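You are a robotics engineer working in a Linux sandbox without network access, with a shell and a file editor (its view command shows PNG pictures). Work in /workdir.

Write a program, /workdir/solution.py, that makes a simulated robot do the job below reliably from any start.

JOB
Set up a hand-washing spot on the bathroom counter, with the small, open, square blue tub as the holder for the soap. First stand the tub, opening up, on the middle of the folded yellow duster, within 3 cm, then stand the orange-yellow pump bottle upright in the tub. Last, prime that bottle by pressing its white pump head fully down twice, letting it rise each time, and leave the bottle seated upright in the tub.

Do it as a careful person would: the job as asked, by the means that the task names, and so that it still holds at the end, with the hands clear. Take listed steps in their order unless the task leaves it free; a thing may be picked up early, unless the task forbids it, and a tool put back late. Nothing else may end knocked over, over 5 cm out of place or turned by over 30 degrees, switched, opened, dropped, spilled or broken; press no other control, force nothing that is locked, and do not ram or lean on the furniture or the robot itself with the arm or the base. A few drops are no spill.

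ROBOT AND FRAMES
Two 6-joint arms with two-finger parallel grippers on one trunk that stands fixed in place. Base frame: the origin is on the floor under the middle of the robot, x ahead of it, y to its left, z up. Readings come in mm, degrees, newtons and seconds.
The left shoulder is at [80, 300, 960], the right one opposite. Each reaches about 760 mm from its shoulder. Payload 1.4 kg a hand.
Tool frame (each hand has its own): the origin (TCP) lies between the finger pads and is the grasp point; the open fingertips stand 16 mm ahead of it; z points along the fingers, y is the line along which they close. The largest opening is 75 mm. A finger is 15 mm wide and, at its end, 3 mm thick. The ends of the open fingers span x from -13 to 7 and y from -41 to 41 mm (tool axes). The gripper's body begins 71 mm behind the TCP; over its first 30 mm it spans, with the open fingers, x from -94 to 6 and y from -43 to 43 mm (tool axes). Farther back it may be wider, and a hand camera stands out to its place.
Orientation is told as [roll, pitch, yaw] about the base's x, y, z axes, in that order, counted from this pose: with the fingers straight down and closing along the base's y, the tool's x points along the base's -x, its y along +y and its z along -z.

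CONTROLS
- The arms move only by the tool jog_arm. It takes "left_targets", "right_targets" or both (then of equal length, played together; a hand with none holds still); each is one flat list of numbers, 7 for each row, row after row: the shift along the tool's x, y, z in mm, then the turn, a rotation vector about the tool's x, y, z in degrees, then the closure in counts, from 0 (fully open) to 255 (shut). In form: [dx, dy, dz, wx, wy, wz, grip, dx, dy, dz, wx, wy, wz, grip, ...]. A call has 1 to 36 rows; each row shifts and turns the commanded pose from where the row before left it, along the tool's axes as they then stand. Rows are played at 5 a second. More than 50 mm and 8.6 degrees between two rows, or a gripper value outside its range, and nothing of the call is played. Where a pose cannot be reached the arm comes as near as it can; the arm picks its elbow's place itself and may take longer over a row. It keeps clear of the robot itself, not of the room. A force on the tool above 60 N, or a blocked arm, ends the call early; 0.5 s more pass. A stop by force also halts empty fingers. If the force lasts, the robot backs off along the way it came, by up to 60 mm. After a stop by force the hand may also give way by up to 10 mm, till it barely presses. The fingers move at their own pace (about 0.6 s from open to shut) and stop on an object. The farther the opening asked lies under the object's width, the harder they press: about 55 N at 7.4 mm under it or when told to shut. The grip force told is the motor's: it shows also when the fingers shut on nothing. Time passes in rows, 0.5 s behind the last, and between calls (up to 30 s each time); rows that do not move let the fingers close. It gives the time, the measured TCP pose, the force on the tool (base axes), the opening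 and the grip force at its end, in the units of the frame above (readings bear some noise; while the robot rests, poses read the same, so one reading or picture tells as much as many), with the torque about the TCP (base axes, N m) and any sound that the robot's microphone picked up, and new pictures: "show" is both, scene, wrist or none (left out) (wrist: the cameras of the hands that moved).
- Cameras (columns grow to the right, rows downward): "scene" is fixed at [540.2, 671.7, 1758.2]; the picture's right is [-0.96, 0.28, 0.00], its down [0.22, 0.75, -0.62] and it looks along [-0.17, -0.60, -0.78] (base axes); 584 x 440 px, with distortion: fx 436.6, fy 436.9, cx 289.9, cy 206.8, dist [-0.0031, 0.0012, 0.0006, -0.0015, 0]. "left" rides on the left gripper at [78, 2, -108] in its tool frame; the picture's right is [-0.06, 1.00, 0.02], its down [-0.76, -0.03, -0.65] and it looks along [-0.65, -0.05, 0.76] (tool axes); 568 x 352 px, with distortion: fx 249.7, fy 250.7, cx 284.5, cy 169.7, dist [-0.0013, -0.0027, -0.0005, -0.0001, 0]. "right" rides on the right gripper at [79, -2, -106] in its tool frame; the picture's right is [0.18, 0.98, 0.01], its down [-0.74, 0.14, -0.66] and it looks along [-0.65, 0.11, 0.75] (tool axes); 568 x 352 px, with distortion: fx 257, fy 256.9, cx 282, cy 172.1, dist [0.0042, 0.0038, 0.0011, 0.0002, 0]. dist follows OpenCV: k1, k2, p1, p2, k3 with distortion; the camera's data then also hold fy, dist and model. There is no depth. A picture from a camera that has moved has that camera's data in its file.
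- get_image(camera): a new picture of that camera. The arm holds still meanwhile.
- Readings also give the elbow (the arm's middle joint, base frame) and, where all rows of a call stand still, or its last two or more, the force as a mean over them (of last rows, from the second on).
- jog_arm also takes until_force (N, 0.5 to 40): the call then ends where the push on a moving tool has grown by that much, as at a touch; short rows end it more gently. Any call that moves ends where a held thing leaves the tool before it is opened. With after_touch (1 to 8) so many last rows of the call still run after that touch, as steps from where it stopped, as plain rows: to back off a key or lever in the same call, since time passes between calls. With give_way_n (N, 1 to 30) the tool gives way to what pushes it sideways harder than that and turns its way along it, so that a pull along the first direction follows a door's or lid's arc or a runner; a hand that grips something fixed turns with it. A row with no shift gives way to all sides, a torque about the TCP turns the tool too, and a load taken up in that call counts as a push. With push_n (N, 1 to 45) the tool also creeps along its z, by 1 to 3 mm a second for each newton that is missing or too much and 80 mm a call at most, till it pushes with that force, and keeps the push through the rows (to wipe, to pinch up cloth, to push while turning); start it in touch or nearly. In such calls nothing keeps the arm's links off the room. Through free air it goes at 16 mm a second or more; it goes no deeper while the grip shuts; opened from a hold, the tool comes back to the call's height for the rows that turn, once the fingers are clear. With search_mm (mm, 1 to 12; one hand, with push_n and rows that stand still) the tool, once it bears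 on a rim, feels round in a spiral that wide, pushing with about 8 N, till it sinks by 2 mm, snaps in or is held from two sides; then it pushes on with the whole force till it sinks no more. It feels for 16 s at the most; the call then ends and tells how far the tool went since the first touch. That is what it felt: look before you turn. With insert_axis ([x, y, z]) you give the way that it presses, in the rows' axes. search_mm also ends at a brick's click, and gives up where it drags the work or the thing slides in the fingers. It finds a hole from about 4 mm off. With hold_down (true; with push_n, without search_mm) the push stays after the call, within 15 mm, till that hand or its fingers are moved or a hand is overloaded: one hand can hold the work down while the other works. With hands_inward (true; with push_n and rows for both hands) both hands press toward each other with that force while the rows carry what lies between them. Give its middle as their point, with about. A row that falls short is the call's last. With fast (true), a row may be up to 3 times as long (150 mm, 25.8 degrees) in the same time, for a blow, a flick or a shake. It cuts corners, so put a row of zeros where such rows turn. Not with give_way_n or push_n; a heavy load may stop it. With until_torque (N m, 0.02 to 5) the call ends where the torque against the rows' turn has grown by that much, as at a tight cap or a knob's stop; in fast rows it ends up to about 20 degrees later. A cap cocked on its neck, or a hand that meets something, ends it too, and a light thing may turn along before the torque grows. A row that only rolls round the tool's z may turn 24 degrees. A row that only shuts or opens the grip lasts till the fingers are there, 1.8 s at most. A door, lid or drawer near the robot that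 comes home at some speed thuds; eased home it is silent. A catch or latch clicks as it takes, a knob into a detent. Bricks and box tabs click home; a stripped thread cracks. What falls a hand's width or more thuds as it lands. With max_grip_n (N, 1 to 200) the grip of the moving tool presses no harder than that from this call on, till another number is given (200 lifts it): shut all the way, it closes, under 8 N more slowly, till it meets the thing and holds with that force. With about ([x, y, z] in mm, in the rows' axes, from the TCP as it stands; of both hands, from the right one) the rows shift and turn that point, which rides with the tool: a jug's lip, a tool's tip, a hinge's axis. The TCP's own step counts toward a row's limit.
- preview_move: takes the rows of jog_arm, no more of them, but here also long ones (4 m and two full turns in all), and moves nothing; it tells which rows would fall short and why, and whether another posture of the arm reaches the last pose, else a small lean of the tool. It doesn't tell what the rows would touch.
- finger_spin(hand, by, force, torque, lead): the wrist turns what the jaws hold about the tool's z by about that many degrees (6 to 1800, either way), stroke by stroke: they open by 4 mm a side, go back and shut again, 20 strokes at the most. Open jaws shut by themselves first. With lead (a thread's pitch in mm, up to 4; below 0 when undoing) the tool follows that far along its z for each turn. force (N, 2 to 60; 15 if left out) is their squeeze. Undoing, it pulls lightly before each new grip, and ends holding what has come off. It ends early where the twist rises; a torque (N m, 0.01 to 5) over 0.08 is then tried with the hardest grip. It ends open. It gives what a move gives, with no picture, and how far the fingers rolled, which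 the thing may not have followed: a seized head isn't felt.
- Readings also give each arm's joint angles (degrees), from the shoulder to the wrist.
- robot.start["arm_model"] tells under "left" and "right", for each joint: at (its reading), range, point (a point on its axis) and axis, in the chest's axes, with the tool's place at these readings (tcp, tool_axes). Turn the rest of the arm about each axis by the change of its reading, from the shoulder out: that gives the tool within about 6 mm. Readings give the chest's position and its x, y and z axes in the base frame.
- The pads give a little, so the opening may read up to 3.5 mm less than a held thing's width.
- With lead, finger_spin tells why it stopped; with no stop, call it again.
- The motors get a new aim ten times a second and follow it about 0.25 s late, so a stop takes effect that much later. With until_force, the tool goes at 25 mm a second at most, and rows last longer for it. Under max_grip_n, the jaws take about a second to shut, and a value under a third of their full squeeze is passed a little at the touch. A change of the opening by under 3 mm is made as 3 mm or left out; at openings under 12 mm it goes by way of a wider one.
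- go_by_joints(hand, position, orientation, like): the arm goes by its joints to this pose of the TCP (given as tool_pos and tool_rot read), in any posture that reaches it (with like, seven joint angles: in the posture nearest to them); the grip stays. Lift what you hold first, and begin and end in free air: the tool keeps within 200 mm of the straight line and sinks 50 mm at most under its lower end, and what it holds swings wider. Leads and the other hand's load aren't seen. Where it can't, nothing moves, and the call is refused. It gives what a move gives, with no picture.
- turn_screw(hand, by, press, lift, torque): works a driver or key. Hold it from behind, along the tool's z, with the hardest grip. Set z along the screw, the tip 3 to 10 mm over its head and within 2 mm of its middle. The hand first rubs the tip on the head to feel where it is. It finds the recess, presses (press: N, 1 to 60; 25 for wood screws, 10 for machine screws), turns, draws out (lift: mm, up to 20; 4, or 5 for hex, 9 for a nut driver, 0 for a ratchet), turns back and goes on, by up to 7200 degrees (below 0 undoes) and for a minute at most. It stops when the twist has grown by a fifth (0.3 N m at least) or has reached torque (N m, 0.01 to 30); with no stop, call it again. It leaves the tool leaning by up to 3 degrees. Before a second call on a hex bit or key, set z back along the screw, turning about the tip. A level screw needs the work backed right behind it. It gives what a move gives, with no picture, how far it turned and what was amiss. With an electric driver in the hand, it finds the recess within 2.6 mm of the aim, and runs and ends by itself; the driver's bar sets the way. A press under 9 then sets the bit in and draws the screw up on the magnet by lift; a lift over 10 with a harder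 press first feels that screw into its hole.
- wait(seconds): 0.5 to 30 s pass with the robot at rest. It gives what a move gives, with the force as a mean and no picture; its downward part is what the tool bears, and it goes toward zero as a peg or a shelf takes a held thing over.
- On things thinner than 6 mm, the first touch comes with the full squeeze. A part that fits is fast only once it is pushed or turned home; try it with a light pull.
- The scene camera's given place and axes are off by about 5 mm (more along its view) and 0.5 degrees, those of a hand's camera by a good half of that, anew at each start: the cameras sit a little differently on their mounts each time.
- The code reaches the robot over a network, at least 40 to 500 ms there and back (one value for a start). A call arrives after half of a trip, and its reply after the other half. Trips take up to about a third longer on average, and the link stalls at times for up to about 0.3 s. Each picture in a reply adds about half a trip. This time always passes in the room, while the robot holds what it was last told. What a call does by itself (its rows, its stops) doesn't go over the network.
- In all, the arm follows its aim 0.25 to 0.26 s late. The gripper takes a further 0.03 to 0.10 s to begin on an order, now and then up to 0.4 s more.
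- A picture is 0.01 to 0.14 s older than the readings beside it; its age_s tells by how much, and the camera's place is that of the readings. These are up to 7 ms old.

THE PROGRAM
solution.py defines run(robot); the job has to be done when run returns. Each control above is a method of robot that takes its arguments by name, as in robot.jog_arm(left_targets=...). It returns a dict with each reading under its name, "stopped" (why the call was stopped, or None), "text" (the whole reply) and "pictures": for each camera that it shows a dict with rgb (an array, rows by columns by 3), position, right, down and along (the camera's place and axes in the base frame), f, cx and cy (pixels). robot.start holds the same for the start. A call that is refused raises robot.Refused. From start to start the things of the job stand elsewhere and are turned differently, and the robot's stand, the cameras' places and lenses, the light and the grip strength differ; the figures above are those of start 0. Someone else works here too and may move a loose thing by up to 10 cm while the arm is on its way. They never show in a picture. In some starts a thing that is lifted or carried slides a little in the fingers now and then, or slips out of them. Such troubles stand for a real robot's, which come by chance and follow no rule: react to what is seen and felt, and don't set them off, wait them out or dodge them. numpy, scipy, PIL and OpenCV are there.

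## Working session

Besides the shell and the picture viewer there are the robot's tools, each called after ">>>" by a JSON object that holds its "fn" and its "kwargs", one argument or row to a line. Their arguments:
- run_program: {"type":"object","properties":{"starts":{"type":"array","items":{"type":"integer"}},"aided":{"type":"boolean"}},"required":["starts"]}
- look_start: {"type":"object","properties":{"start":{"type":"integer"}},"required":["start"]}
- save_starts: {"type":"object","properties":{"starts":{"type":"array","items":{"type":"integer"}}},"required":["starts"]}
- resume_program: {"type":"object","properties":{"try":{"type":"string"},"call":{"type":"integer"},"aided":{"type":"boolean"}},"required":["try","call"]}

Start 0 reads:
time_s: 0.0
left_tool_pos: [307.5, 299.9, 885.4]
left_tool_rot: [0.5, -0.6, -0.5]
left_wrist_force: [0.4, 0.7, 0.2]
left_ft_torque: [0.01, -0.04, -0.02]
left_width: 74.9
left_grasp_force: 0.0
left_joint angles: [0.4, 7.8, 0.0, 118.3, 53.4, 90.5, -0.2]
left_elbow: [115.9, 300.1, 1222.1]
right_tool_pos: [305.3, -300.8, 884.5]
right_tool_rot: [0.4, -0.1, 0.0]
right_wrist_force: [-0.2, -1.1, -0.1]
right_ft_torque: [0.01, 0.0, 0.02]
right_width: 74.9
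right_grasp_force: 0.0
right_joint angles: [-0.4, 7.9, 0.0, 118.5, 53.6, 89.6, -0.3]
right_elbow: [116.0, -300.0, 1221.9]
chest position: [-0.1, -0.0, 960.0]
chest axes: [[1.0, 0.0, 0.0], [0.0, 1.0, 0.0], [0.0, 0.0, 1.0]]
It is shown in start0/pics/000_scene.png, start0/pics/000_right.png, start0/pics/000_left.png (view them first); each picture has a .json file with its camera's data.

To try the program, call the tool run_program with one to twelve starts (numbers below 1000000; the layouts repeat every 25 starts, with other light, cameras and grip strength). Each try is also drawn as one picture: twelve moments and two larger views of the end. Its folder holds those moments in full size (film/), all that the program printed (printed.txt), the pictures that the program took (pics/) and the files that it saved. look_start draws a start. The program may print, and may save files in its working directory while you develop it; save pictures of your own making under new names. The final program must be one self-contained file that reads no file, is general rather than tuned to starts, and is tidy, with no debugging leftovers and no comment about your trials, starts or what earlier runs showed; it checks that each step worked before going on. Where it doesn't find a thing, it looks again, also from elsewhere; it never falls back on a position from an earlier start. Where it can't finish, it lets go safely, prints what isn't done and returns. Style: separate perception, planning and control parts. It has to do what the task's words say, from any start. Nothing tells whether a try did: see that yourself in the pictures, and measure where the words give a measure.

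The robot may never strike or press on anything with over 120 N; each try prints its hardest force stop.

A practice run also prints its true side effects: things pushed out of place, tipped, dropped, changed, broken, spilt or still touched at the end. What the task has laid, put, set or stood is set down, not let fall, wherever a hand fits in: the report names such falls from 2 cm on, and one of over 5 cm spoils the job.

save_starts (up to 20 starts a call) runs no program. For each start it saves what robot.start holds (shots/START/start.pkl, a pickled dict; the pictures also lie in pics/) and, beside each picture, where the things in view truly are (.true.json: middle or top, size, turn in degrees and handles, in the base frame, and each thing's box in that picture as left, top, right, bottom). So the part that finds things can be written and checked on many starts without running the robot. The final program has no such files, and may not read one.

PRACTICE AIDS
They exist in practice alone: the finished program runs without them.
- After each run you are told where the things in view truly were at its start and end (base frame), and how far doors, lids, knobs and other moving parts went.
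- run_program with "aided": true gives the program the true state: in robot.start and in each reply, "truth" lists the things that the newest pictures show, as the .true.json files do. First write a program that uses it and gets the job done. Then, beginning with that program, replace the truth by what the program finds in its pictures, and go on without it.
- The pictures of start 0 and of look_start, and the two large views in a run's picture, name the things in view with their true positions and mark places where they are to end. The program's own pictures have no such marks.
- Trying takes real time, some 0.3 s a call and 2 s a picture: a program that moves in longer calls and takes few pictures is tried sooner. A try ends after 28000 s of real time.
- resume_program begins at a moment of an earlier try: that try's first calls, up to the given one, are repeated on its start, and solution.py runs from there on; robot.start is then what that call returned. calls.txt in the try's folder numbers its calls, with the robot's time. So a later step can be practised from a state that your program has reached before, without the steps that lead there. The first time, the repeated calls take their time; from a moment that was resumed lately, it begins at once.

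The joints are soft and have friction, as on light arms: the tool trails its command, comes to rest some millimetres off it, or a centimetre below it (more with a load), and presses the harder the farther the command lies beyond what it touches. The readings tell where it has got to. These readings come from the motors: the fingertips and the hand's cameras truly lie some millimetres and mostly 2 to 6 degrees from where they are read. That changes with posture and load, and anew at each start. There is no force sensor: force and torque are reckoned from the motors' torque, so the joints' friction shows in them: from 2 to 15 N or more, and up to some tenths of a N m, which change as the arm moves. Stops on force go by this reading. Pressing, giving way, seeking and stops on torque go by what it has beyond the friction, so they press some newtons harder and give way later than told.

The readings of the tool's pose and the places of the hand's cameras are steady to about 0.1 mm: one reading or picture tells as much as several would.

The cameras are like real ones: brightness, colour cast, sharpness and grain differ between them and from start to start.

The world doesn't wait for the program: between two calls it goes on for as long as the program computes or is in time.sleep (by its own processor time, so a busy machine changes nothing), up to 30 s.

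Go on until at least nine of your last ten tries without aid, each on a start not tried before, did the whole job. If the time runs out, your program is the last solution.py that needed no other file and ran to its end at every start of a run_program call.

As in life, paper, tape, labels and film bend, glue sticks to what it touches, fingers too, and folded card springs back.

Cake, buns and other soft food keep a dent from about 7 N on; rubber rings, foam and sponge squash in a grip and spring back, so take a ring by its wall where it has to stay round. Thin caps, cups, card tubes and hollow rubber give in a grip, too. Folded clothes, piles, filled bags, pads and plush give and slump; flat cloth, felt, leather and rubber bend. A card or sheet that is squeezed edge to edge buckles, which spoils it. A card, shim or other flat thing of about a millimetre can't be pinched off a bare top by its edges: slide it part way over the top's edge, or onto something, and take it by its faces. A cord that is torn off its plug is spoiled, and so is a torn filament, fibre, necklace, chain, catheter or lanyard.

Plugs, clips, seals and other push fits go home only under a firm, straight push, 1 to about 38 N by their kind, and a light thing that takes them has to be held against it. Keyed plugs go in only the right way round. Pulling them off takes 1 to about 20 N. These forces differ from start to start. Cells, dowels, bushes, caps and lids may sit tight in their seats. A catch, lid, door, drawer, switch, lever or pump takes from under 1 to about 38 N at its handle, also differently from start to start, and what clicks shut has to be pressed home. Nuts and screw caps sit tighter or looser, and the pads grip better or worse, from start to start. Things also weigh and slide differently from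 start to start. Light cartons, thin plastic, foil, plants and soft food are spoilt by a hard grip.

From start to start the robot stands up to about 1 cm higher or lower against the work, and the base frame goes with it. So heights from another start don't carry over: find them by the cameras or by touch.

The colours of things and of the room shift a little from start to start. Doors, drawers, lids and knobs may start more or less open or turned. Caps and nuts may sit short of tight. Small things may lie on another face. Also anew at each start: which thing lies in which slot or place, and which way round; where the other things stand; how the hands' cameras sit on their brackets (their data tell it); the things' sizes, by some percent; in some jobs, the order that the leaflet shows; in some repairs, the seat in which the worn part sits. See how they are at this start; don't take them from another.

```bash
cd /workdir; ls -laR . | head -50; cat start0/pics/*.json; nproc; python3 -c "import cv2, scipy, numpy; print(cv2.__version__, scipy.__version__, numpy.__version__)"; pip list 2>/dev/null
```

```text
.:
total 16
drwxr-xr-x  4 agent agent 4096 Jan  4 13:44 .
drwxr-xr-x 22 root  root  4096 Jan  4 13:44 ..
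drwxr-xr-x  2 agent agent 4096 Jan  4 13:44 pics
drwxr-xr-x  3 agent agent 4096 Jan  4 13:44 start0

./pics:
total 8
drwxr-xr-x 2 agent agent 4096 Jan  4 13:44 .
drwxr-xr-x 4 agent agent 4096 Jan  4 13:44 ..

./start0:
total 12
drwxr-xr-x 3 agent agent 4096 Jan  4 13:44 .
drwxr-xr-x 4 agent agent 4096 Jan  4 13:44 ..
drwxr-xr-x 2 agent agent 4096 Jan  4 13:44 pics

./start0/pics:
total 876
drwxr-xr-x 2 agent agent   4096 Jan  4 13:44 .
drwxr-xr-x 3 agent agent   4096 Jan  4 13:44 ..
-rw-r--r-- 1 agent agent    276 Jan  1  1970 000_left.json
-rw-r--r-- 1 agent agent 257383 Jan  1  1970 000_left.png
-rw-r--r-- 1 agent agent    273 Jan  1  1970 000_right.json
-rw-r--r-- 1 agent agent 253993 Jan  1  1970 000_right.png
-rw-r--r-- 1 agent agent    274 Jan  1  1970 000_scene.json
-rw-r--r-- 1 agent agent 358125 Jan  1  1970 000_scene.png
{"position": [228.1, 301.9, 993.0], "right": [0.065, 0.9979, -0.008], "down": [0.7532, -0.0438, 0.6563], "along": [0.6545, -0.0487, -0.7545], "f": 249.7, "cx": 284.5, "cy": 169.7, "fy": 250.7, "dist": [-0.0013, -0.0027, -0.0005, -0.0001, 0], "model": "radial", "age_s": 0.119}{"position": [227.1, -303.3, 989.5], "right": [-0.1846, 0.9829, -0.0049], "down": [0.7338, 0.1411, 0.6647], "along": [0.6539, 0.119, -0.7472], "f": 257.0, "cx": 282.0, "cy": 172.1, "fy": 256.9, "dist": [0.0042, 0.0038, 0.0011, 0.0002, 0], "model": "radial", "age_s": 0.126}{"position": [540.2, 671.7, 1758.2], "right": [-0.9606, 0.2781, 0.0], "down": [0.2182, 0.7539, -0.6197], "along": [-0.1723, -0.5953, -0.7848], "f": 436.6, "cx": 289.9, "cy": 206.8, "fy": 436.9, "dist": [-0.0031, 0.0012, 0.0006, -0.0015, 0], "model": "radial", "age_s": 0.13}2
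4.12.0 1.16.1 2.3.5
```

View /workdir/start0/pics/000_scene.png

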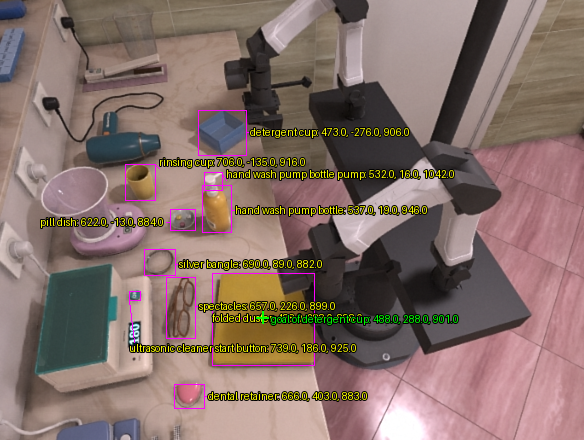

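View /workdir/start0/pics/000_right.png

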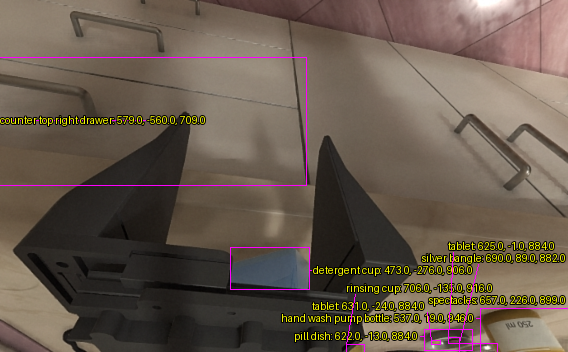

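View /workdir/start0/pics/000_left.png

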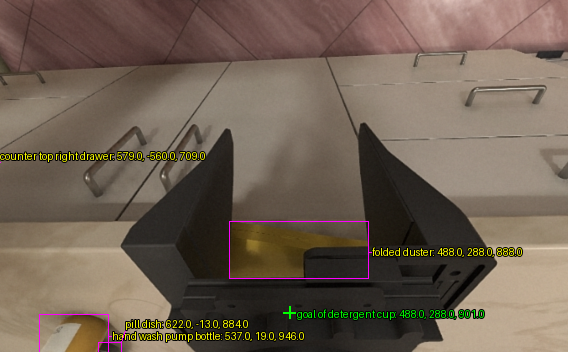

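>>> {"fn": "save_starts", "kwargs": {
  "starts": [0,1,2,3,4,5,6,7,8,9,10,11,12,13,14]
}}

```text
shots/0: start.pkl, pics/000_scene.true.json, pics/000_right.true.json, pics/000_left.true.json
shots/1: start.pkl, pics/000_scene.true.json, pics/000_right.true.json, pics/000_left.true.json
shots/2: start.pkl, pics/000_scene.true.json, pics/000_right.true.json, pics/000_left.true.json
shots/3: start.pkl, pics/000_scene.true.json, pics/000_right.true.json, pics/000_left.true.json
shots/4: start.pkl, pics/000_scene.true.json, pics/000_right.true.json, pics/000_left.true.json
shots/5: start.pkl, pics/000_scene.true.json, pics/000_right.true.json, pics/000_left.true.json
shots/6: start.pkl, pics/000_scene.true.json, pics/000_right.true.json, pics/000_left.true.json
shots/7: start.pkl, pics/000_scene.true.json, pics/000_right.true.json, pics/000_left.true.json
shots/8: start.pkl, pics/000_scene.true.json, pics/000_right.true.json, pics/000_left.true.json
shots/9: start.pkl, pics/000_scene.true.json, pics/000_right.true.json, pics/000_left.true.json
shots/10: start.pkl, pics/000_scene.true.json, pics/000_right.true.json, pics/000_left.true.json
shots/11: start.pkl, pics/000_scene.true.json, pics/000_right.true.json, pics/000_left.true.json
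shots/12: start.pkl, pics/000_scene.true.json, pics/000_right.true.json, pics/000_left.true.json
shots/13: start.pkl, pics/000_scene.true.json, pics/000_right.true.json, pics/000_left.true.json
shots/14: start.pkl, pics/000_scene.true.json, pics/000_right.true.json, pics/000_left.true.json
```

```bash
cd /workdir; ls shots/0 shots/0/pics; cat shots/0/pics/000_scene.true.json; python3 -c "
import pickle
s=pickle.load(open('shots/0/start.pkl','rb'))
for k,v in s.items():
    if k=='pictures':
        for c,p in v.items(): print(c,{a:(b if a!='rgb' else b.shape) for a,b in p.items()})
    else: print(k,repr(v))
"
```

```text
shots/0:
pics
start.pkl

shots/0/pics:
000_left.json
000_left.png
000_left.true.json
000_right.json
000_right.png
000_right.true.json
000_scene.json
000_scene.png
000_scene.true.json
{"time_s": 0.0, "things": [{"name": "detergent cup", "centre": [473.0, -276.0, 906.0], "size": [90.0, 100.0, 55.0], "yaw": 122.0, "tilt": 0, "foot_top_z": [878.0, 933.0], "box": [198, 110, 246, 155]}, {"name": "folded duster", "centre": [488.0, 288.0, 888.0], "corners": [[419.0, 407.0, 879.0], [366.0, 221.0, 893.0], [556.0, 169.0, 879.0], [607.0, 355.0, 897.0]], "top_z": 898.0, "box": [212, 273, 314, 365]}, {"name": "hand wash pump bottle", "centre": [537.0, 19.0, 946.0], "size": [60.0, 50.0, 136.0], "yaw": -59.0, "tilt": 0, "foot_top_z": [878.0, 1014.0], "box": [202, 185, 231, 232]}, {"name": "hand wash pump bottle pump", "centre": [532.0, 16.0, 1042.0], "handles": [[537.0, 19.0, 1048.0]], "moves": "slides", "axis": [0.0, 0.0, -1.0], "now": -0.0, "shut_open": [0.0, 12.0], "box": [204, 172, 222, 190]}, {"name": "spectacles", "centre": [657.0, 226.0, 899.0], "size": [138.0, 50.0, 41.0], "yaw": -107.0, "tilt": 0, "foot_top_z": [878.0, 919.0], "box": [166, 277, 195, 338]}, {"name":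 "dental retainer", "centre": [666.0, 403.0, 883.0], "size": [62.0, 45.0, 11.0], "yaw": -12.0, "tilt": 0, "foot_top_z": [877.0, 888.0], "box": [174, 384, 204, 408]}, {"name": "counter top right drawer", "centre": [579.0, -560.0, 709.0], "handles": [[357.0, -543.0, 745.0]], "moves": "slides", "axis": [-1.0, 0.08, 0.0], "now": 0.0, "shut_open": [0.0, 391.0]}, {"name": "tablet", "centre": [631.0, -24.0, 884.0], "size": [13.0, 13.0, 6.0], "yaw": 93.0, "tilt": 0, "foot_top_z": [881.0, 887.0]}, {"name": "pill dish", "centre": [622.0, -13.0, 884.0], "size": [62.0, 62.0, 11.0], "yaw": -15.0, "tilt": 0, "foot_top_z": [878.0, 889.0], "box": [170, 209, 195, 230]}, {"name": "rinsing cup", "centre": [706.0, -135.0, 916.0], "size": [60.0, 57.0, 75.0], "yaw": -50.0, "tilt": 0, "foot_top_z": [878.0, 953.0], "box": [125, 164, 155, 200]}, {"name": "silver bangle", "centre": [690.0, 89.0, 882.0], "size": [73.0, 74.0, 11.0], "yaw": -4.0, "tilt": 0, "foot_top_z": [877.0, 888.0], "box": [144, 249, 175, 275]}, {"name": "tablet", "centre": [625.0, -1.0, 884.0], "size": [13.0, 13.0, 6.0], "yaw": -15.0, "tilt": 0, "foot_top_z": [881.0, 887.0]}, {"name": "ultrasonic cleaner start button", "centre": [739.0, 186.0, 925.0], "handles": [[739.0, 186.0, 928.0]], "moves": "slides", "axis": [0.0, 0.0, -1.0], "now": -0.0, "shut_open": [0.0, 3.0], "box": [129, 291, 140, 300]}]}stopped None
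text 'time_s: 0.0\nleft_tool_pos: [307.5, 299.9, 885.4]\nleft_tool_rot: [0.5, -0.6, -0.5]\nleft_wrist_force: [0.4, 0.7, 0.2]\nleft_ft_torque: [0.01, -0.04, -0.02]\nleft_width: 74.9\nleft_grasp_force: 0.0\nleft_joint angles: [0.4, 7.8, 0.0, 118.3, 53.4, 90.5, -0.2]\nleft_elbow: [115.9, 300.1, 1222.1]\nright_tool_pos: [305.3, -300.8, 884.5]\nright_tool_rot: [0.4, -0.1, 0.0]\nright_wrist_force: [-0.2, -1.1, -0.1]\nright_ft_torque: [0.01, 0.0, 0.02]\nright_width: 74.9\nright_grasp_force: 0.0\nright_joint angles: [-0.4, 7.9, 0.0, 118.5, 53.6, 89.6, -0.3]\nright_elbow: [116.0, -300.0, 1221.9]\nchest position: [-0.1, -0.0, 960.0]\nchest axes: [[1.0, 0.0, 0.0], [0.0, 1.0, 0.0], [0.0, 0.0, 1.0]]'
time_s 0.0
left_tool_pos [307.5, 299.9, 885.4]
left_tool_rot [0.5, -0.6, -0.5]
left_wrist_force [0.4, 0.7, 0.2]
left_ft_torque [0.01, -0.04, -0.02]
left_width 74.9
left_grasp_force 0.0
left_joint angles [0.4, 7.8, 0.0, 118.3, 53.4, 90.5, -0.2]
left_elbow [115.9, 300.1, 1222.1]
right_tool_pos [305.3, -300.8, 884.5]
right_tool_rot [0.4, -0.1, 0.0]
right_wrist_force [-0.2, -1.1, -0.1]
right_ft_torque [0.01, 0.0, 0.02]
right_width 74.9
right_grasp_force 0.0
right_joint angles [-0.4, 7.9, 0.0, 118.5, 53.6, 89.6, -0.3]
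right_elbow [116.0, -300.0, 1221.9]
chest position [-0.1, -0.0, 960.0]
chest axes [[1.0, 0.0, 0.0], [0.0, 1.0, 0.0], [0.0, 0.0, 1.0]]
scene {'position': array([ 540.2,  671.7, 1758.2]), 'right': array([-0.9606,  0.2781,  0.    ]), 'down': array([ 0.2182,  0.7539, -0.6197]), 'along': array([-0.1723, -0.5953, -0.7848]), 'f': 436.6, 'cx': 289.9, 'cy': 206.8, 'fy': 436.9, 'dist': array([-0.0031,  0.0012,  0.0006, -0.0015,  0.    ]), 'model': 'radial', 'age_s': 0.13, 'rgb': (440, 584, 3)}
right {'position': array([ 227.1, -303.3,  989.5]), 'right': array([-0.1846,  0.9829, -0.0049]), 'down': array([0.7338, 0.1411, 0.6647]), 'along': array([ 0.6539,  0.119 , -0.7472]), 'f': 257.0, 'cx': 282.0, 'cy': 172.1, 'fy': 256.9, 'dist': array([0.0042, 0.0038, 0.0011, 0.0002, 0.    ]), 'model': 'radial', 'age_s': 0.126, 'rgb': (352, 568, 3)}
left {'position': array([228.1, 301.9, 993. ]), 'right': array([ 0.065 ,  0.9979, -0.008 ]), 'down': array([ 0.7532, -0.0438,  0.6563]), 'along': array([ 0.6545, -0.0487, -0.7545]), 'f': 249.7, 'cx': 284.5, 'cy': 169.7, 'fy': 250.7, 'dist': array([-0.0013, -0.0027, -0.0005, -0.0001,  0.    ]), 'model': 'radial', 'age_s': 0.119, 'rgb': (352, 568, 3)}
arm_model {'left': {'at': [0.37, 7.78, 0.0, 118.27, 53.38, 90.47, -0.18], 'range': [[-148.0, 173.0], [-88.0, 118.0], [0.0, 0.0], [2.0, 175.0], [-88.0, 88.0], [2.0, 178.0], [-118.0, 118.0]], 'point': [[60.0, 300.0, -40.9], [80.0, 299.8, 0.0], [80.0, 299.8, 0.0], [115.7, 299.6, 261.6], [349.1, 298.1, 165.9], [389.3, 297.9, 92.3], [350.2, 298.4, 56.6]], 'axis': [[0.0, 0.0, -1.0], [0.0065, 1.0, 0.0], [0.0, 0.0, 0.0], [0.0065, 1.0, 0.0], [0.0065, 1.0, 0.0], [0.9999, -0.0065, 0.0099], [-0.0099, -0.0081, 0.9999]], 'slides': [False, False, False, False, False, False, False], 'tcp': [307.5, 299.9, -74.8], 'tool_axes':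 [[-0.9999, 0.0096, -0.0099], [0.0095, 0.9999, 0.0082], [0.0099, 0.0081, -0.9999]]}, 'right': {'at': [-0.38, 7.88, 0.0, 118.47, 53.56, 89.62, -0.34], 'range': [[-148.0, 173.0], [-88.0, 118.0], [0.0, 0.0], [2.0, 175.0], [-88.0, 88.0], [2.0, 178.0], [-118.0, 118.0]], 'point': [[60.0, -300.0, -40.9], [80.0, -300.1, 0.0], [80.0, -300.1, 0.0], [116.2, -300.3, 261.5], [349.1, -301.9, 164.6], [388.7, -302.2, 90.7], [349.2, -301.7, 55.3]], 'axis': [[0.0, 0.0, 1.0], [0.0066, 1.0, 0.0], [0.0, 0.0, 0.0], [0.0066, 1.0, 0.0], [0.0066, 1.0, 0.0], [-1.0, 0.0066, -0.0015], [0.0016, 0.0067, -1.0]], 'slides': [False, False, False, False, False, False, False], 'tcp': [305.4, -300.8, -75.7], 'tool_axes': [[-1.0, 0.0007, -0.0016], [0.0006, 1.0, 0.0067], [0.0016, 0.0067, -1.0]]}}
```

```bash
cd /workdir; mkdir -p v; python3 -c "
import cv2,numpy as np
for j in range(0,15,6):
    ims=[cv2.imread(f'shots/{i}/pics/000_scene.png') if i<15 else np.zeros((440,584,3),np.uint8) for i in range(j,j+6)]
    print([i.shape for i in ims])
    ims=[cv2.resize(i,(584,440)) for i in ims]
    cv2.imwrite(f'v/m{j}.png',np.vstack([np.hstack(ims[:3]),np.hstack(ims[3:])]))
"
```

```text
[(440, 584, 3), (440, 584, 3), (440, 584, 3), (440, 584, 3), (440, 584, 3), (440, 584, 3)]
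[(440, 584, 3), (440, 584, 3), (440, 584, 3), (440, 584, 3), (440, 584, 3), (440, 584, 3)]
[(440, 584, 3), (440, 584, 3), (440, 584, 3), (440, 584, 3), (440, 584, 3), (440, 584, 3)]
```

View /workdir/v/m0.png

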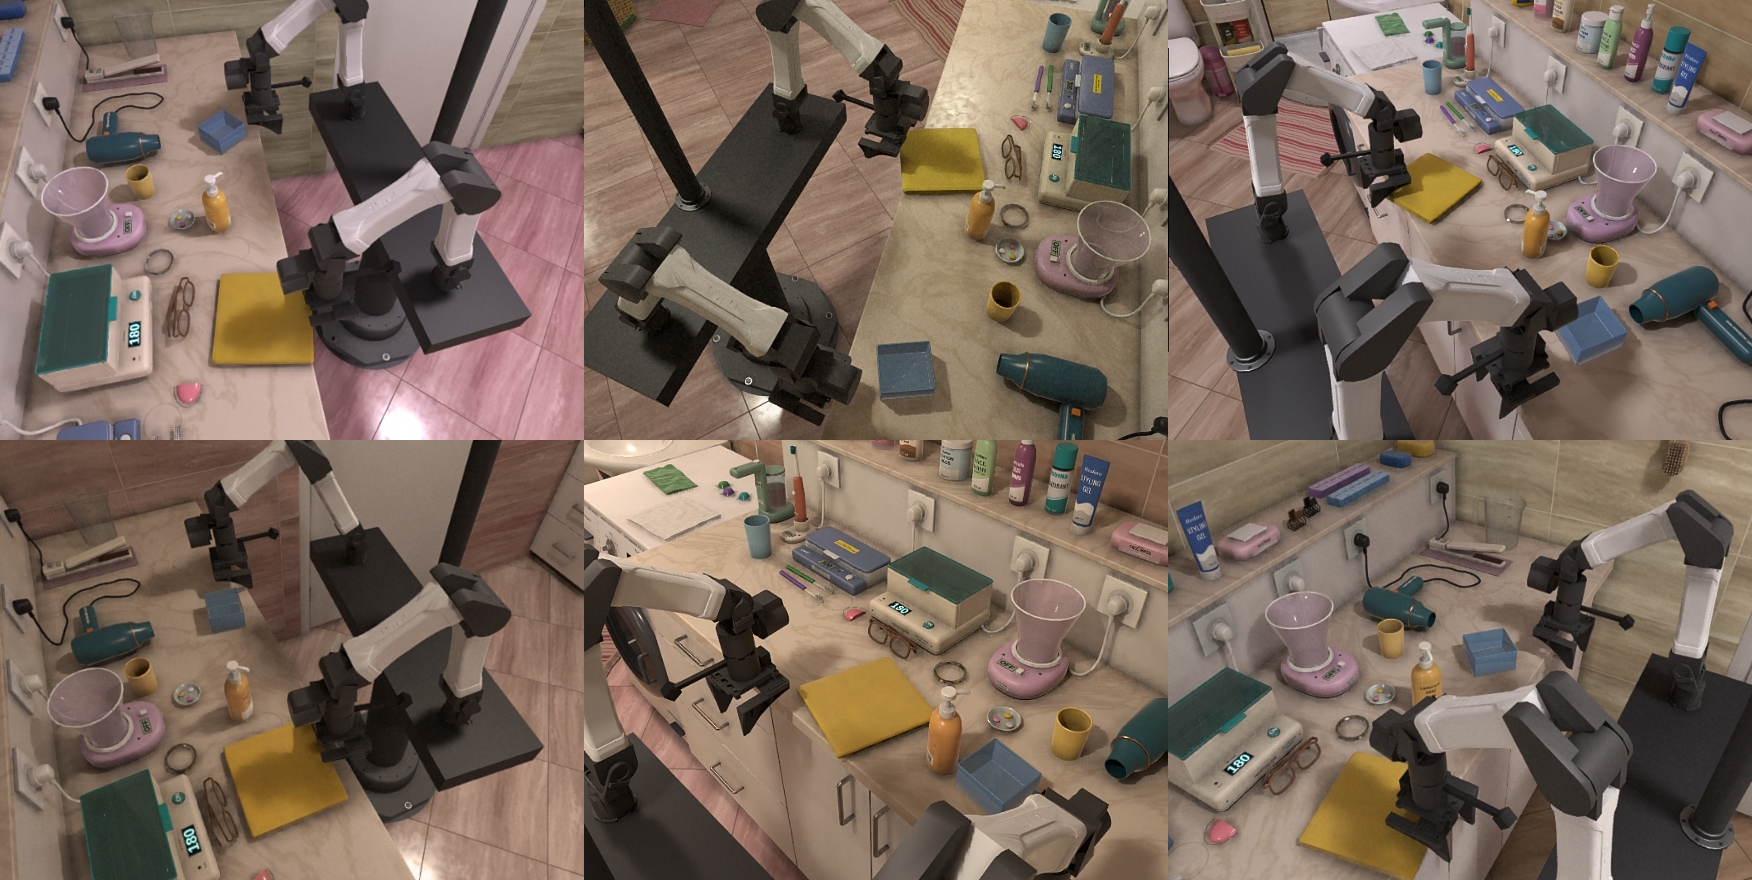

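View /workdir/v/m6.png

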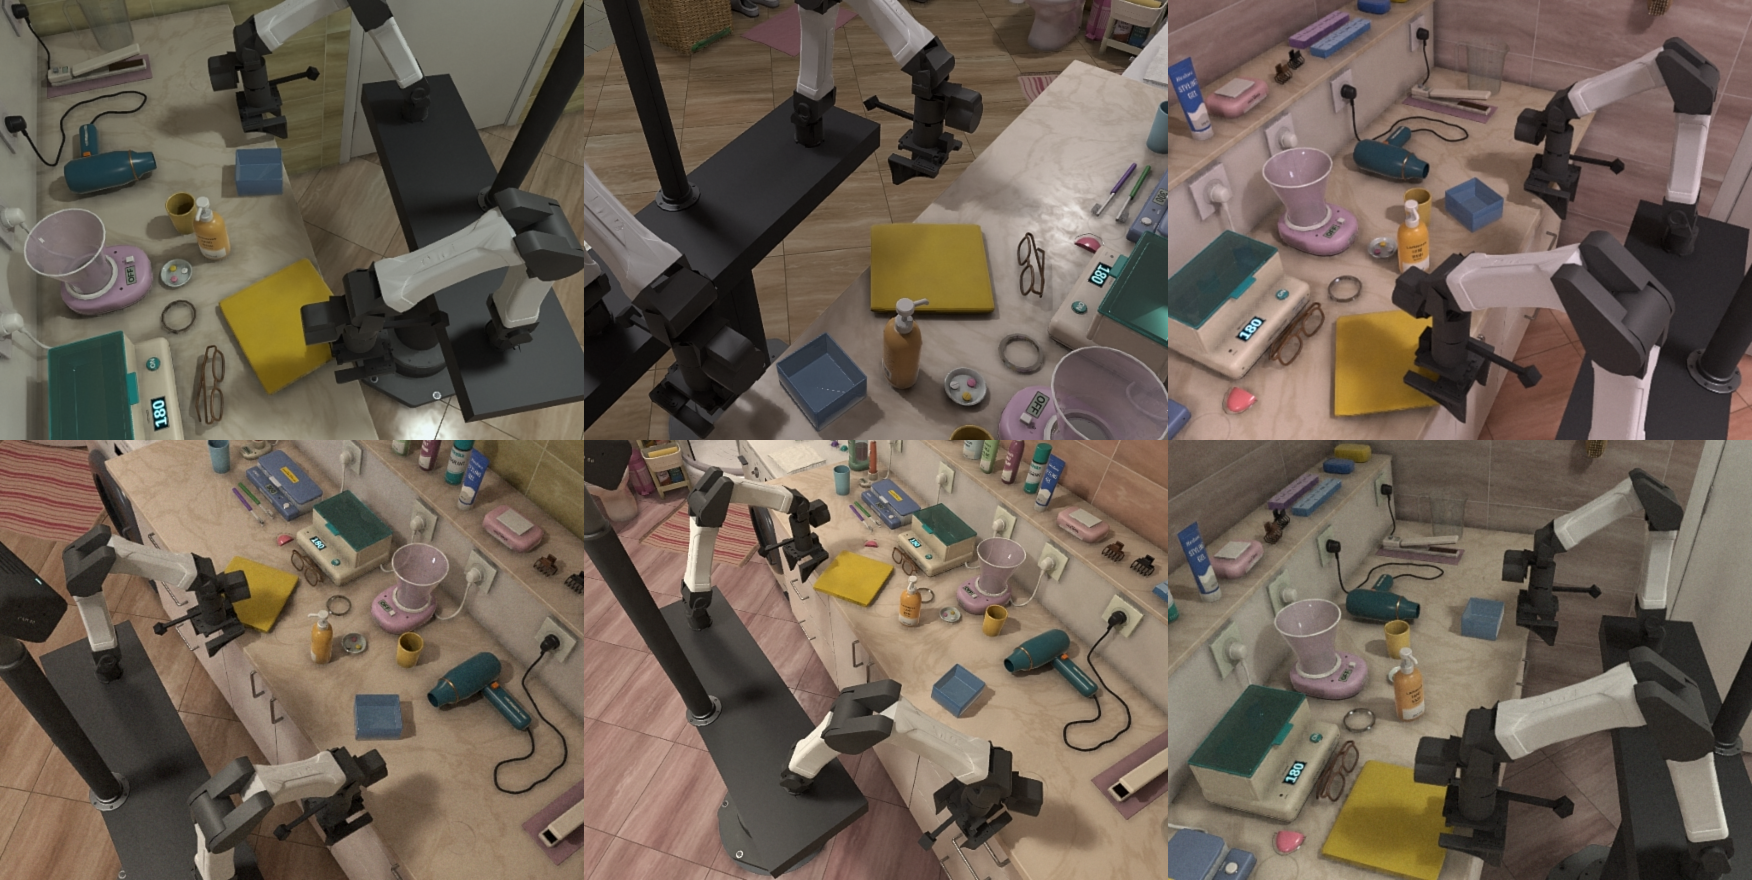

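View /workdir/v/m12.png

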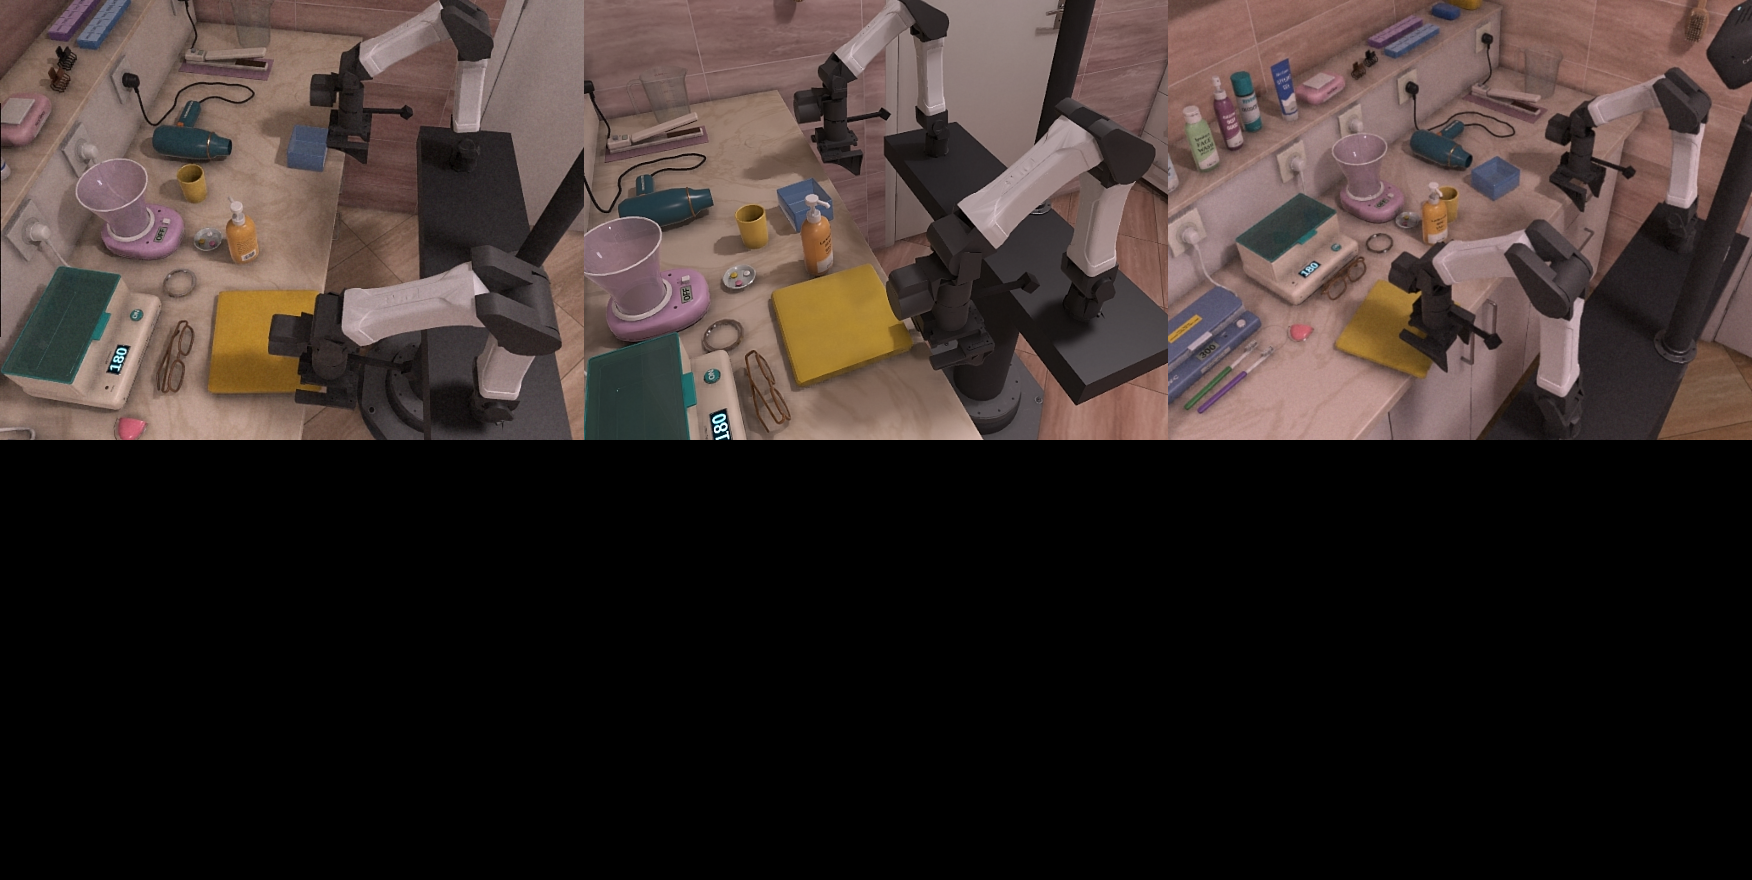

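```bash
cd /workdir; python3 -c "
import json
for i in range(15):
    t=json.load(open(f'shots/{i}/pics/000_scene.true.json'))['things']
    c=json.load(open(f'shots/{i}/pics/000_scene.json'))
    print(i,c['position'],c['along'],c['f'])
    for x in t:
        n=x['name']
        if n in('detergent cup','hand wash pump bottle'): print('   ',n[:9],x['centre'],x['size'],x['yaw'],x['foot_top_z'],x['tilt'])
        elif n=='folded duster': print('    duster',x['centre'],x.get('corners'),x.get('top_z'))
        elif n.endswith('pump'): print('    pump',x['centre'],x['handles'],x['shut_open'])
    print('    others',[(x['name'],[int(a) for a in x['centre']]) for x in t if x['name'] not in ('detergent cup','hand wash pump bottle','folded duster','hand wash pump bottle pump','tablet') and 'drawer' not in x['name']])
"
```

```text
0 [540.2, 671.7, 1758.2] [-0.1723, -0.5953, -0.7848] 436.6
    detergent [473.0, -276.0, 906.0] [90.0, 100.0, 55.0] 122.0 [878.0, 933.0] 0
    duster [488.0, 288.0, 888.0] [[419.0, 407.0, 879.0], [366.0, 221.0, 893.0], [556.0, 169.0, 879.0], [607.0, 355.0, 897.0]] 898.0
    hand wash [537.0, 19.0, 946.0] [60.0, 50.0, 136.0] -59.0 [878.0, 1014.0] 0
    pump [532.0, 16.0, 1042.0] [[537.0, 19.0, 1048.0]] [0.0, 12.0]
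    others [('spectacles', [657, 226, 899]), ('dental retainer', [666, 403, 883]), ('pill dish', [622, -13, 884]), ('rinsing cup', [706, -135, 916]), ('silver bangle', [690, 89, 882]), ('ultrasonic cleaner start button', [739, 186, 925])]
1 [655.3, -470.8, 1799.9] [-0.2112, 0.5093, -0.8343] 487.6
    detergent [584.0, -211.0, 899.0] [90.0, 100.0, 55.0] -63.0 [872.0, 927.0] 0
    duster [479.0, 318.0, 881.0] [[529.0, 446.0, 872.0], [350.0, 368.0, 876.0], [429.0, 189.0, 891.0], [607.0, 266.0, 872.0]] 892.0
    hand wash [617.0, 157.0, 940.0] [60.0, 50.0, 136.0] 111.0 [872.0, 1008.0] 0
    pump [622.0, 159.0, 1036.0] [[617.0, 157.0, 1042.0]] [0.0, 12.0]Traceback (most recent call last):
  File "<string>", line 12, in <module>
    print('    others',[(x['name'],[int(a) for a in x['centre']]) for x in t if x['name'] not in ('detergent cup','hand wash pump bottle','folded duster','hand wash pump bottle pump','tablet') and 'drawer' not in x['name']])
                                                    ~^^^^^^^^^^
KeyError: 'centre'
```

```bash
cd /workdir; python3 -c "
import json,pickle
for i in range(15):
    t=json.load(open(f'shots/{i}/pics/000_scene.true.json'))['things']
    c=json.load(open(f'shots/{i}/pics/000_scene.json'))
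    s=pickle.load(open(f'shots/{i}/start.pkl','rb'))
    print(i,c['position'],c['f'],s['left_tool_pos'],s['right_tool_pos'],s['chest position'])
    I=lambda v:[int(a) for a in v]
    o=''
    for x in t:
        n=x['name']
        if n in('detergent cup','hand wash pump bottle'): o+=f' {n[:4]} {I(x[\"centre\"])} {I(x[\"size\"])} {x[\"yaw\"]} {I(x[\"foot_top_z\"])}'
        elif n=='folded duster': o+=f' dus {I(x[\"centre\"])} {x.get(\"top_z\")}'
        elif n.endswith('pump'): o+=f' pump {I(x[\"centre\"])} {I(x[\"handles\"][0])} {x[\"shut_open\"]}'
        elif n in ('rinsing cup','pill dish'): o+=f' {n[:4]} {I(x[\"centre\"][:2])}'
    print('  ',o)
"; python3 - <<'E'
import json
names=set()
for i in range(15):
    for x in json.load(open(f'/workdir/shots/{i}/pics/000_scene.true.json'))['things']:
        if x['name'] not in names:
            names.add(x['name'])
            if i: print(i,x)
E
```

```text
0 [540.2, 671.7, 1758.2] 436.6 [307.5, 299.9, 885.4] [305.3, -300.8, 884.5] [-0.1, -0.0, 960.0]
    dete [473, -276, 906] [90, 100, 55] 122.0 [878, 933] dus [488, 288, 888] 898.0 hand [537, 19, 946] [60, 50, 136] -59.0 [878, 1014] pump [532, 16, 1042] [537, 19, 1048] [0.0, 12.0] pill [622, -13] rins [706, -135]
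1 [655.3, -470.8, 1799.9] 487.6 [304.6, 300.4, 887.9] [397.6, -298.1, 884.6] [-0.0, 0.2, 960.0]
    dete [584, -211, 899] [90, 100, 55] -63.0 [872, 927] dus [479, 318, 881] 892.0 hand [617, 157, 940] [60, 50, 136] 111.0 [872, 1008] pump [622, 159, 1036] [617, 157, 1042] [0.0, 12.0] rins [715, -14] pill [701, 128]
2 [91.3, -611.9, 1670.0] 466.0 [304.9, 300.2, 883.1] [306.5, -302.0, 884.4] [-0.0, -0.1, 960.1]
    dete [526, -292, 904] [90, 100, 55] 84.0 [877, 932] dus [451, 252, 886] 896.0 hand [565, -55, 945] [60, 50, 136] -152.0 [877, 1013] pump [562, -50, 1040] [565, -55, 1047] [0.0, 12.0] rins [640, -190] pill [637, -33]
3 [563.6, 716.3, 1726.0] 445.5 [306.6, 298.8, 886.3] [398.4, -299.3, 885.8] [-0.2, -0.1, 959.8]
    dete [495, -160, 904] [90, 100, 55] -2.0 [876, 931] dus [480, 325, 886] 896.0 hand [525, 147, 944] [60, 50, 136] -120.0 [876, 1012] pump [521, 150, 1040] [525, 147, 1046] [0.0, 12.0] pill [634, 65]
4 [-60.2, -425.4, 1670.2] 598.1 [301.4, 300.2, 891.2] [305.1, -300.8, 883.9] [-0.0, 0.0, 960.0]
    dete [506, -136, 908] [90, 100, 55] -7.0 [881, 936] dus [495, 153, 891] 900.0 hand [490, -37, 949] [60, 50, 136] 57.0 [881, 1017] pump [494, -40, 1045] [490, -37, 1051] [0.0, 12.0] rins [664, -173] pill [643, -56]
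5 [51.3, 672.6, 1657.6] 534.4 [300.0, 245.6, 885.0] [305.4, -302.1, 884.4] [0.0, 0.1, 960.1]
    dete [473, -182, 906] [90, 100, 55] -43.0 [878, 933] dus [438, 273, 888] 898.0 hand [507, 22, 946] [60, 50, 136] -126.0 [878, 1014] pump [502, 25, 1042] [507, 22, 1048] [0.0, 12.0] pill [612, 41] rins [682, -96]
6 [489.0, 579.6, 1783.8] 508.4 [305.8, 297.7, 888.0] [399.8, -297.4, 887.8] [0.1, -0.1, 960.0]
    dete [471, -132, 913] [90, 100, 55] -97.0 [885, 940] dus [459, 220, 895] 905.0 hand [583, 35, 953] [60, 50, 136] 158.0 [885, 1021] pump [585, 40, 1049] [583, 35, 1055] [0.0, 12.0] rins [638, -38] pill [663, 80]
7 [756.6, -533.6, 1681.2] 604.1 [305.4, 301.8, 884.4] [305.8, -301.0, 884.3] [0.0, 0.0, 960.2]
    dete [460, -195, 906] [90, 100, 55] 72.0 [878, 933] dus [475, 95, 888] 898.0 hand [539, -107, 946] [60, 50, 136] 146.0 [878, 1014] pump [542, -103, 1042] [539, -107, 1048] [0.0, 12.0] pill [634, -79] rins [690, -188]
8 [136.7, 687.4, 1675.7] 540.7 [301.2, 246.0, 886.9] [306.8, -303.1, 884.4] [-0.0, 0.1, 959.9]
    dete [489, -173, 912] [90, 100, 55] -117.0 [885, 940] dus [450, 245, 895] 904.0 hand [527, 37, 953] [60, 50, 136] -131.0 [885, 1021] pump [523, 41, 1049] [527, 37, 1055] [0.0, 12.0] rins [586, -90] pill [610, 22]
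9 [79.7, -621.4, 2117.8] 592.2 [298.6, 246.6, 886.9] [306.4, -300.5, 884.2] [0.0, 0.1, 960.0]
    dete [550, -159, 915] [90, 100, 55] -120.0 [887, 942] dus [472, 324, 897] 907.0 hand [536, 66, 955] [60, 50, 136] -124.0 [887, 1023] pump [531, 69, 1051] [536, 66, 1057] [0.0, 12.0] pill [623, 52]
10 [-12.4, -696.2, 1795.6] 416.5 [395.8, 300.9, 886.4] [265.6, -586.6, 886.4] [-0.0, 0.4, 960.0]
    dete [499, -349, 903] [90, 100, 55] -80.0 [876, 931] dus [536, 175, 885] 895.0 hand [564, -73, 944] [60, 50, 136] -57.0 [876, 1012] pump [560, -76, 1039] [564, -73, 1046] [0.0, 12.0]
11 [405.6, 765.3, 1647.8] 512.3 [396.3, 302.9, 886.0] [305.6, -299.8, 884.4] [0.1, -0.1, 960.0]
    dete [481, -303, 905] [90, 100, 55] -8.0 [878, 933] dus [573, 282, 888] 897.0 hand [602, 25, 946] [60, 50, 136] -131.0 [878, 1014] pump [598, 29, 1042] [602, 25, 1048] [0.0, 12.0] rins [671, -173] pill [644, -84]
12 [347.8, 602.4, 1770.8] 484.2 [306.3, 299.8, 885.3] [307.6, -299.4, 884.4] [0.0, -0.1, 960.0]
    dete [452, -262, 906] [90, 100, 55] 176.0 [879, 934] dus [472, 234, 888] 898.0 hand [553, 48, 947] [60, 50, 136] 39.0 [879, 1015] pump [556, 44, 1042] [553, 48, 1049] [0.0, 12.0] pill [639, 25] rins [701, -102]
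13 [621.7, 692.5, 1557.0] 474.2 [306.7, 298.2, 884.2] [305.3, -298.6, 884.1] [-0.0, 0.1, 960.1]
    dete [473, -136, 911] [90, 100, 55] -170.0 [884, 939] dus [499, 179, 893] 903.0 hand [491, 33, 952] [60, 50, 136] -134.0 [884, 1020] pump [487, 37, 1047] [491, 33, 1054] [0.0, 12.0] rins [595, -89] pill [644, 12]
14 [-130.2, 886.9, 1896.9] 604.1 [306.0, 300.1, 887.4] [306.4, -302.3, 884.2] [0.0, 0.1, 960.1]
    dete [546, -213, 904] [90, 100, 55] 168.0 [876, 931] dus [442, 311, 886] 896.0 hand [550, 49, 944] [60, 50, 136] -109.0 [876, 1012] pump [545, 50, 1040] [550, 49, 1046] [0.0, 12.0] rins [578, -37] pill [642, 41]
1 {'name': 'washer cup', 'top': [584.0, -211.0, 876.0], 'size': [84.0, 94.0], 'yaw': -63.0}
2 {'name': 'toothbrush', 'centre': [649.0, 508.0, 885.0], 'size': [182.0, 12.0, 16.0], 'yaw': -94.0, 'tilt': 0, 'foot_top_z': [877.0, 893.0], 'box': [272, 105, 297, 136]}
2 {'name': 'hair dryer', 'centre': [713.0, -379.0, 914.0], 'size': [203.0, 185.0, 76.0], 'yaw': -92.0, 'tilt': 0, 'foot_top_z': [876.0, 953.0], 'box': [461, 265, 594, 364]}
3 {'name': 'counter left door', 'centre': [397.0, 317.0, 464.0], 'handles': [[370.0, 204.0, 696.0]], 'moves': 'turns', 'axis': [0.0, 0.0, -1.0], 'pivot': [370.0, 474.0, 101.0], 'now': 0.0, 'shut_open': [0.0, 105.0]}
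3 {'name': 'hair dryer cord', 'centre': [841.0, -313.0, 891.0], 'corners': [[927.0, -179.0, 928.0], [703.0, -367.0, 879.0], [756.0, -407.0, 879.0], [930.0, -185.0, 985.0]], 'top_z': 999.0, 'box': [32, 138, 140, 206]}
11 {'name': 'ultraviolet steriliser start button', 'centre': [805.0, 422.0, 910.0], 'handles': [[805.0, 422.0, 912.0]], 'moves': 'slides', 'axis': [0.0, 0.0, -1.0], 'now': -0.0, 'shut_open': [0.0, 3.0], 'box': [57, 422, 70, 434]}
```

```bash
cd /workdir; python3 -c "
import cv2,json,numpy as np
rows=[]
for name in ['hand wash pump bottle','detergent cup']:
  ims=[]
  for i in range(15):
    t={x['name']:x for x in json.load(open(f'shots/{i}/pics/000_scene.true.json'))['things']}
    im=cv2.imread(f'shots/{i}/pics/000_scene.png'); im=cv2.copyMakeBorder(im,60,60,60,60,0)
    b=t[name]['box']; cx=(b[0]+b[2])//2+60; cy=(b[1]+b[3])//2+60-(10 if 'pump' in name else 0)
    ims.append(cv2.resize(im[cy-55:cy+55,cx-55:cx+55],None,fx=3,fy=3,interpolation=cv2.INTER_CUBIC))
  cv2.imwrite('v/'+name[:4]+'.png',np.vstack([np.hstack(ims[j:j+5]) for j in (0,5,10)]))
"
```

```text
(no output)
```

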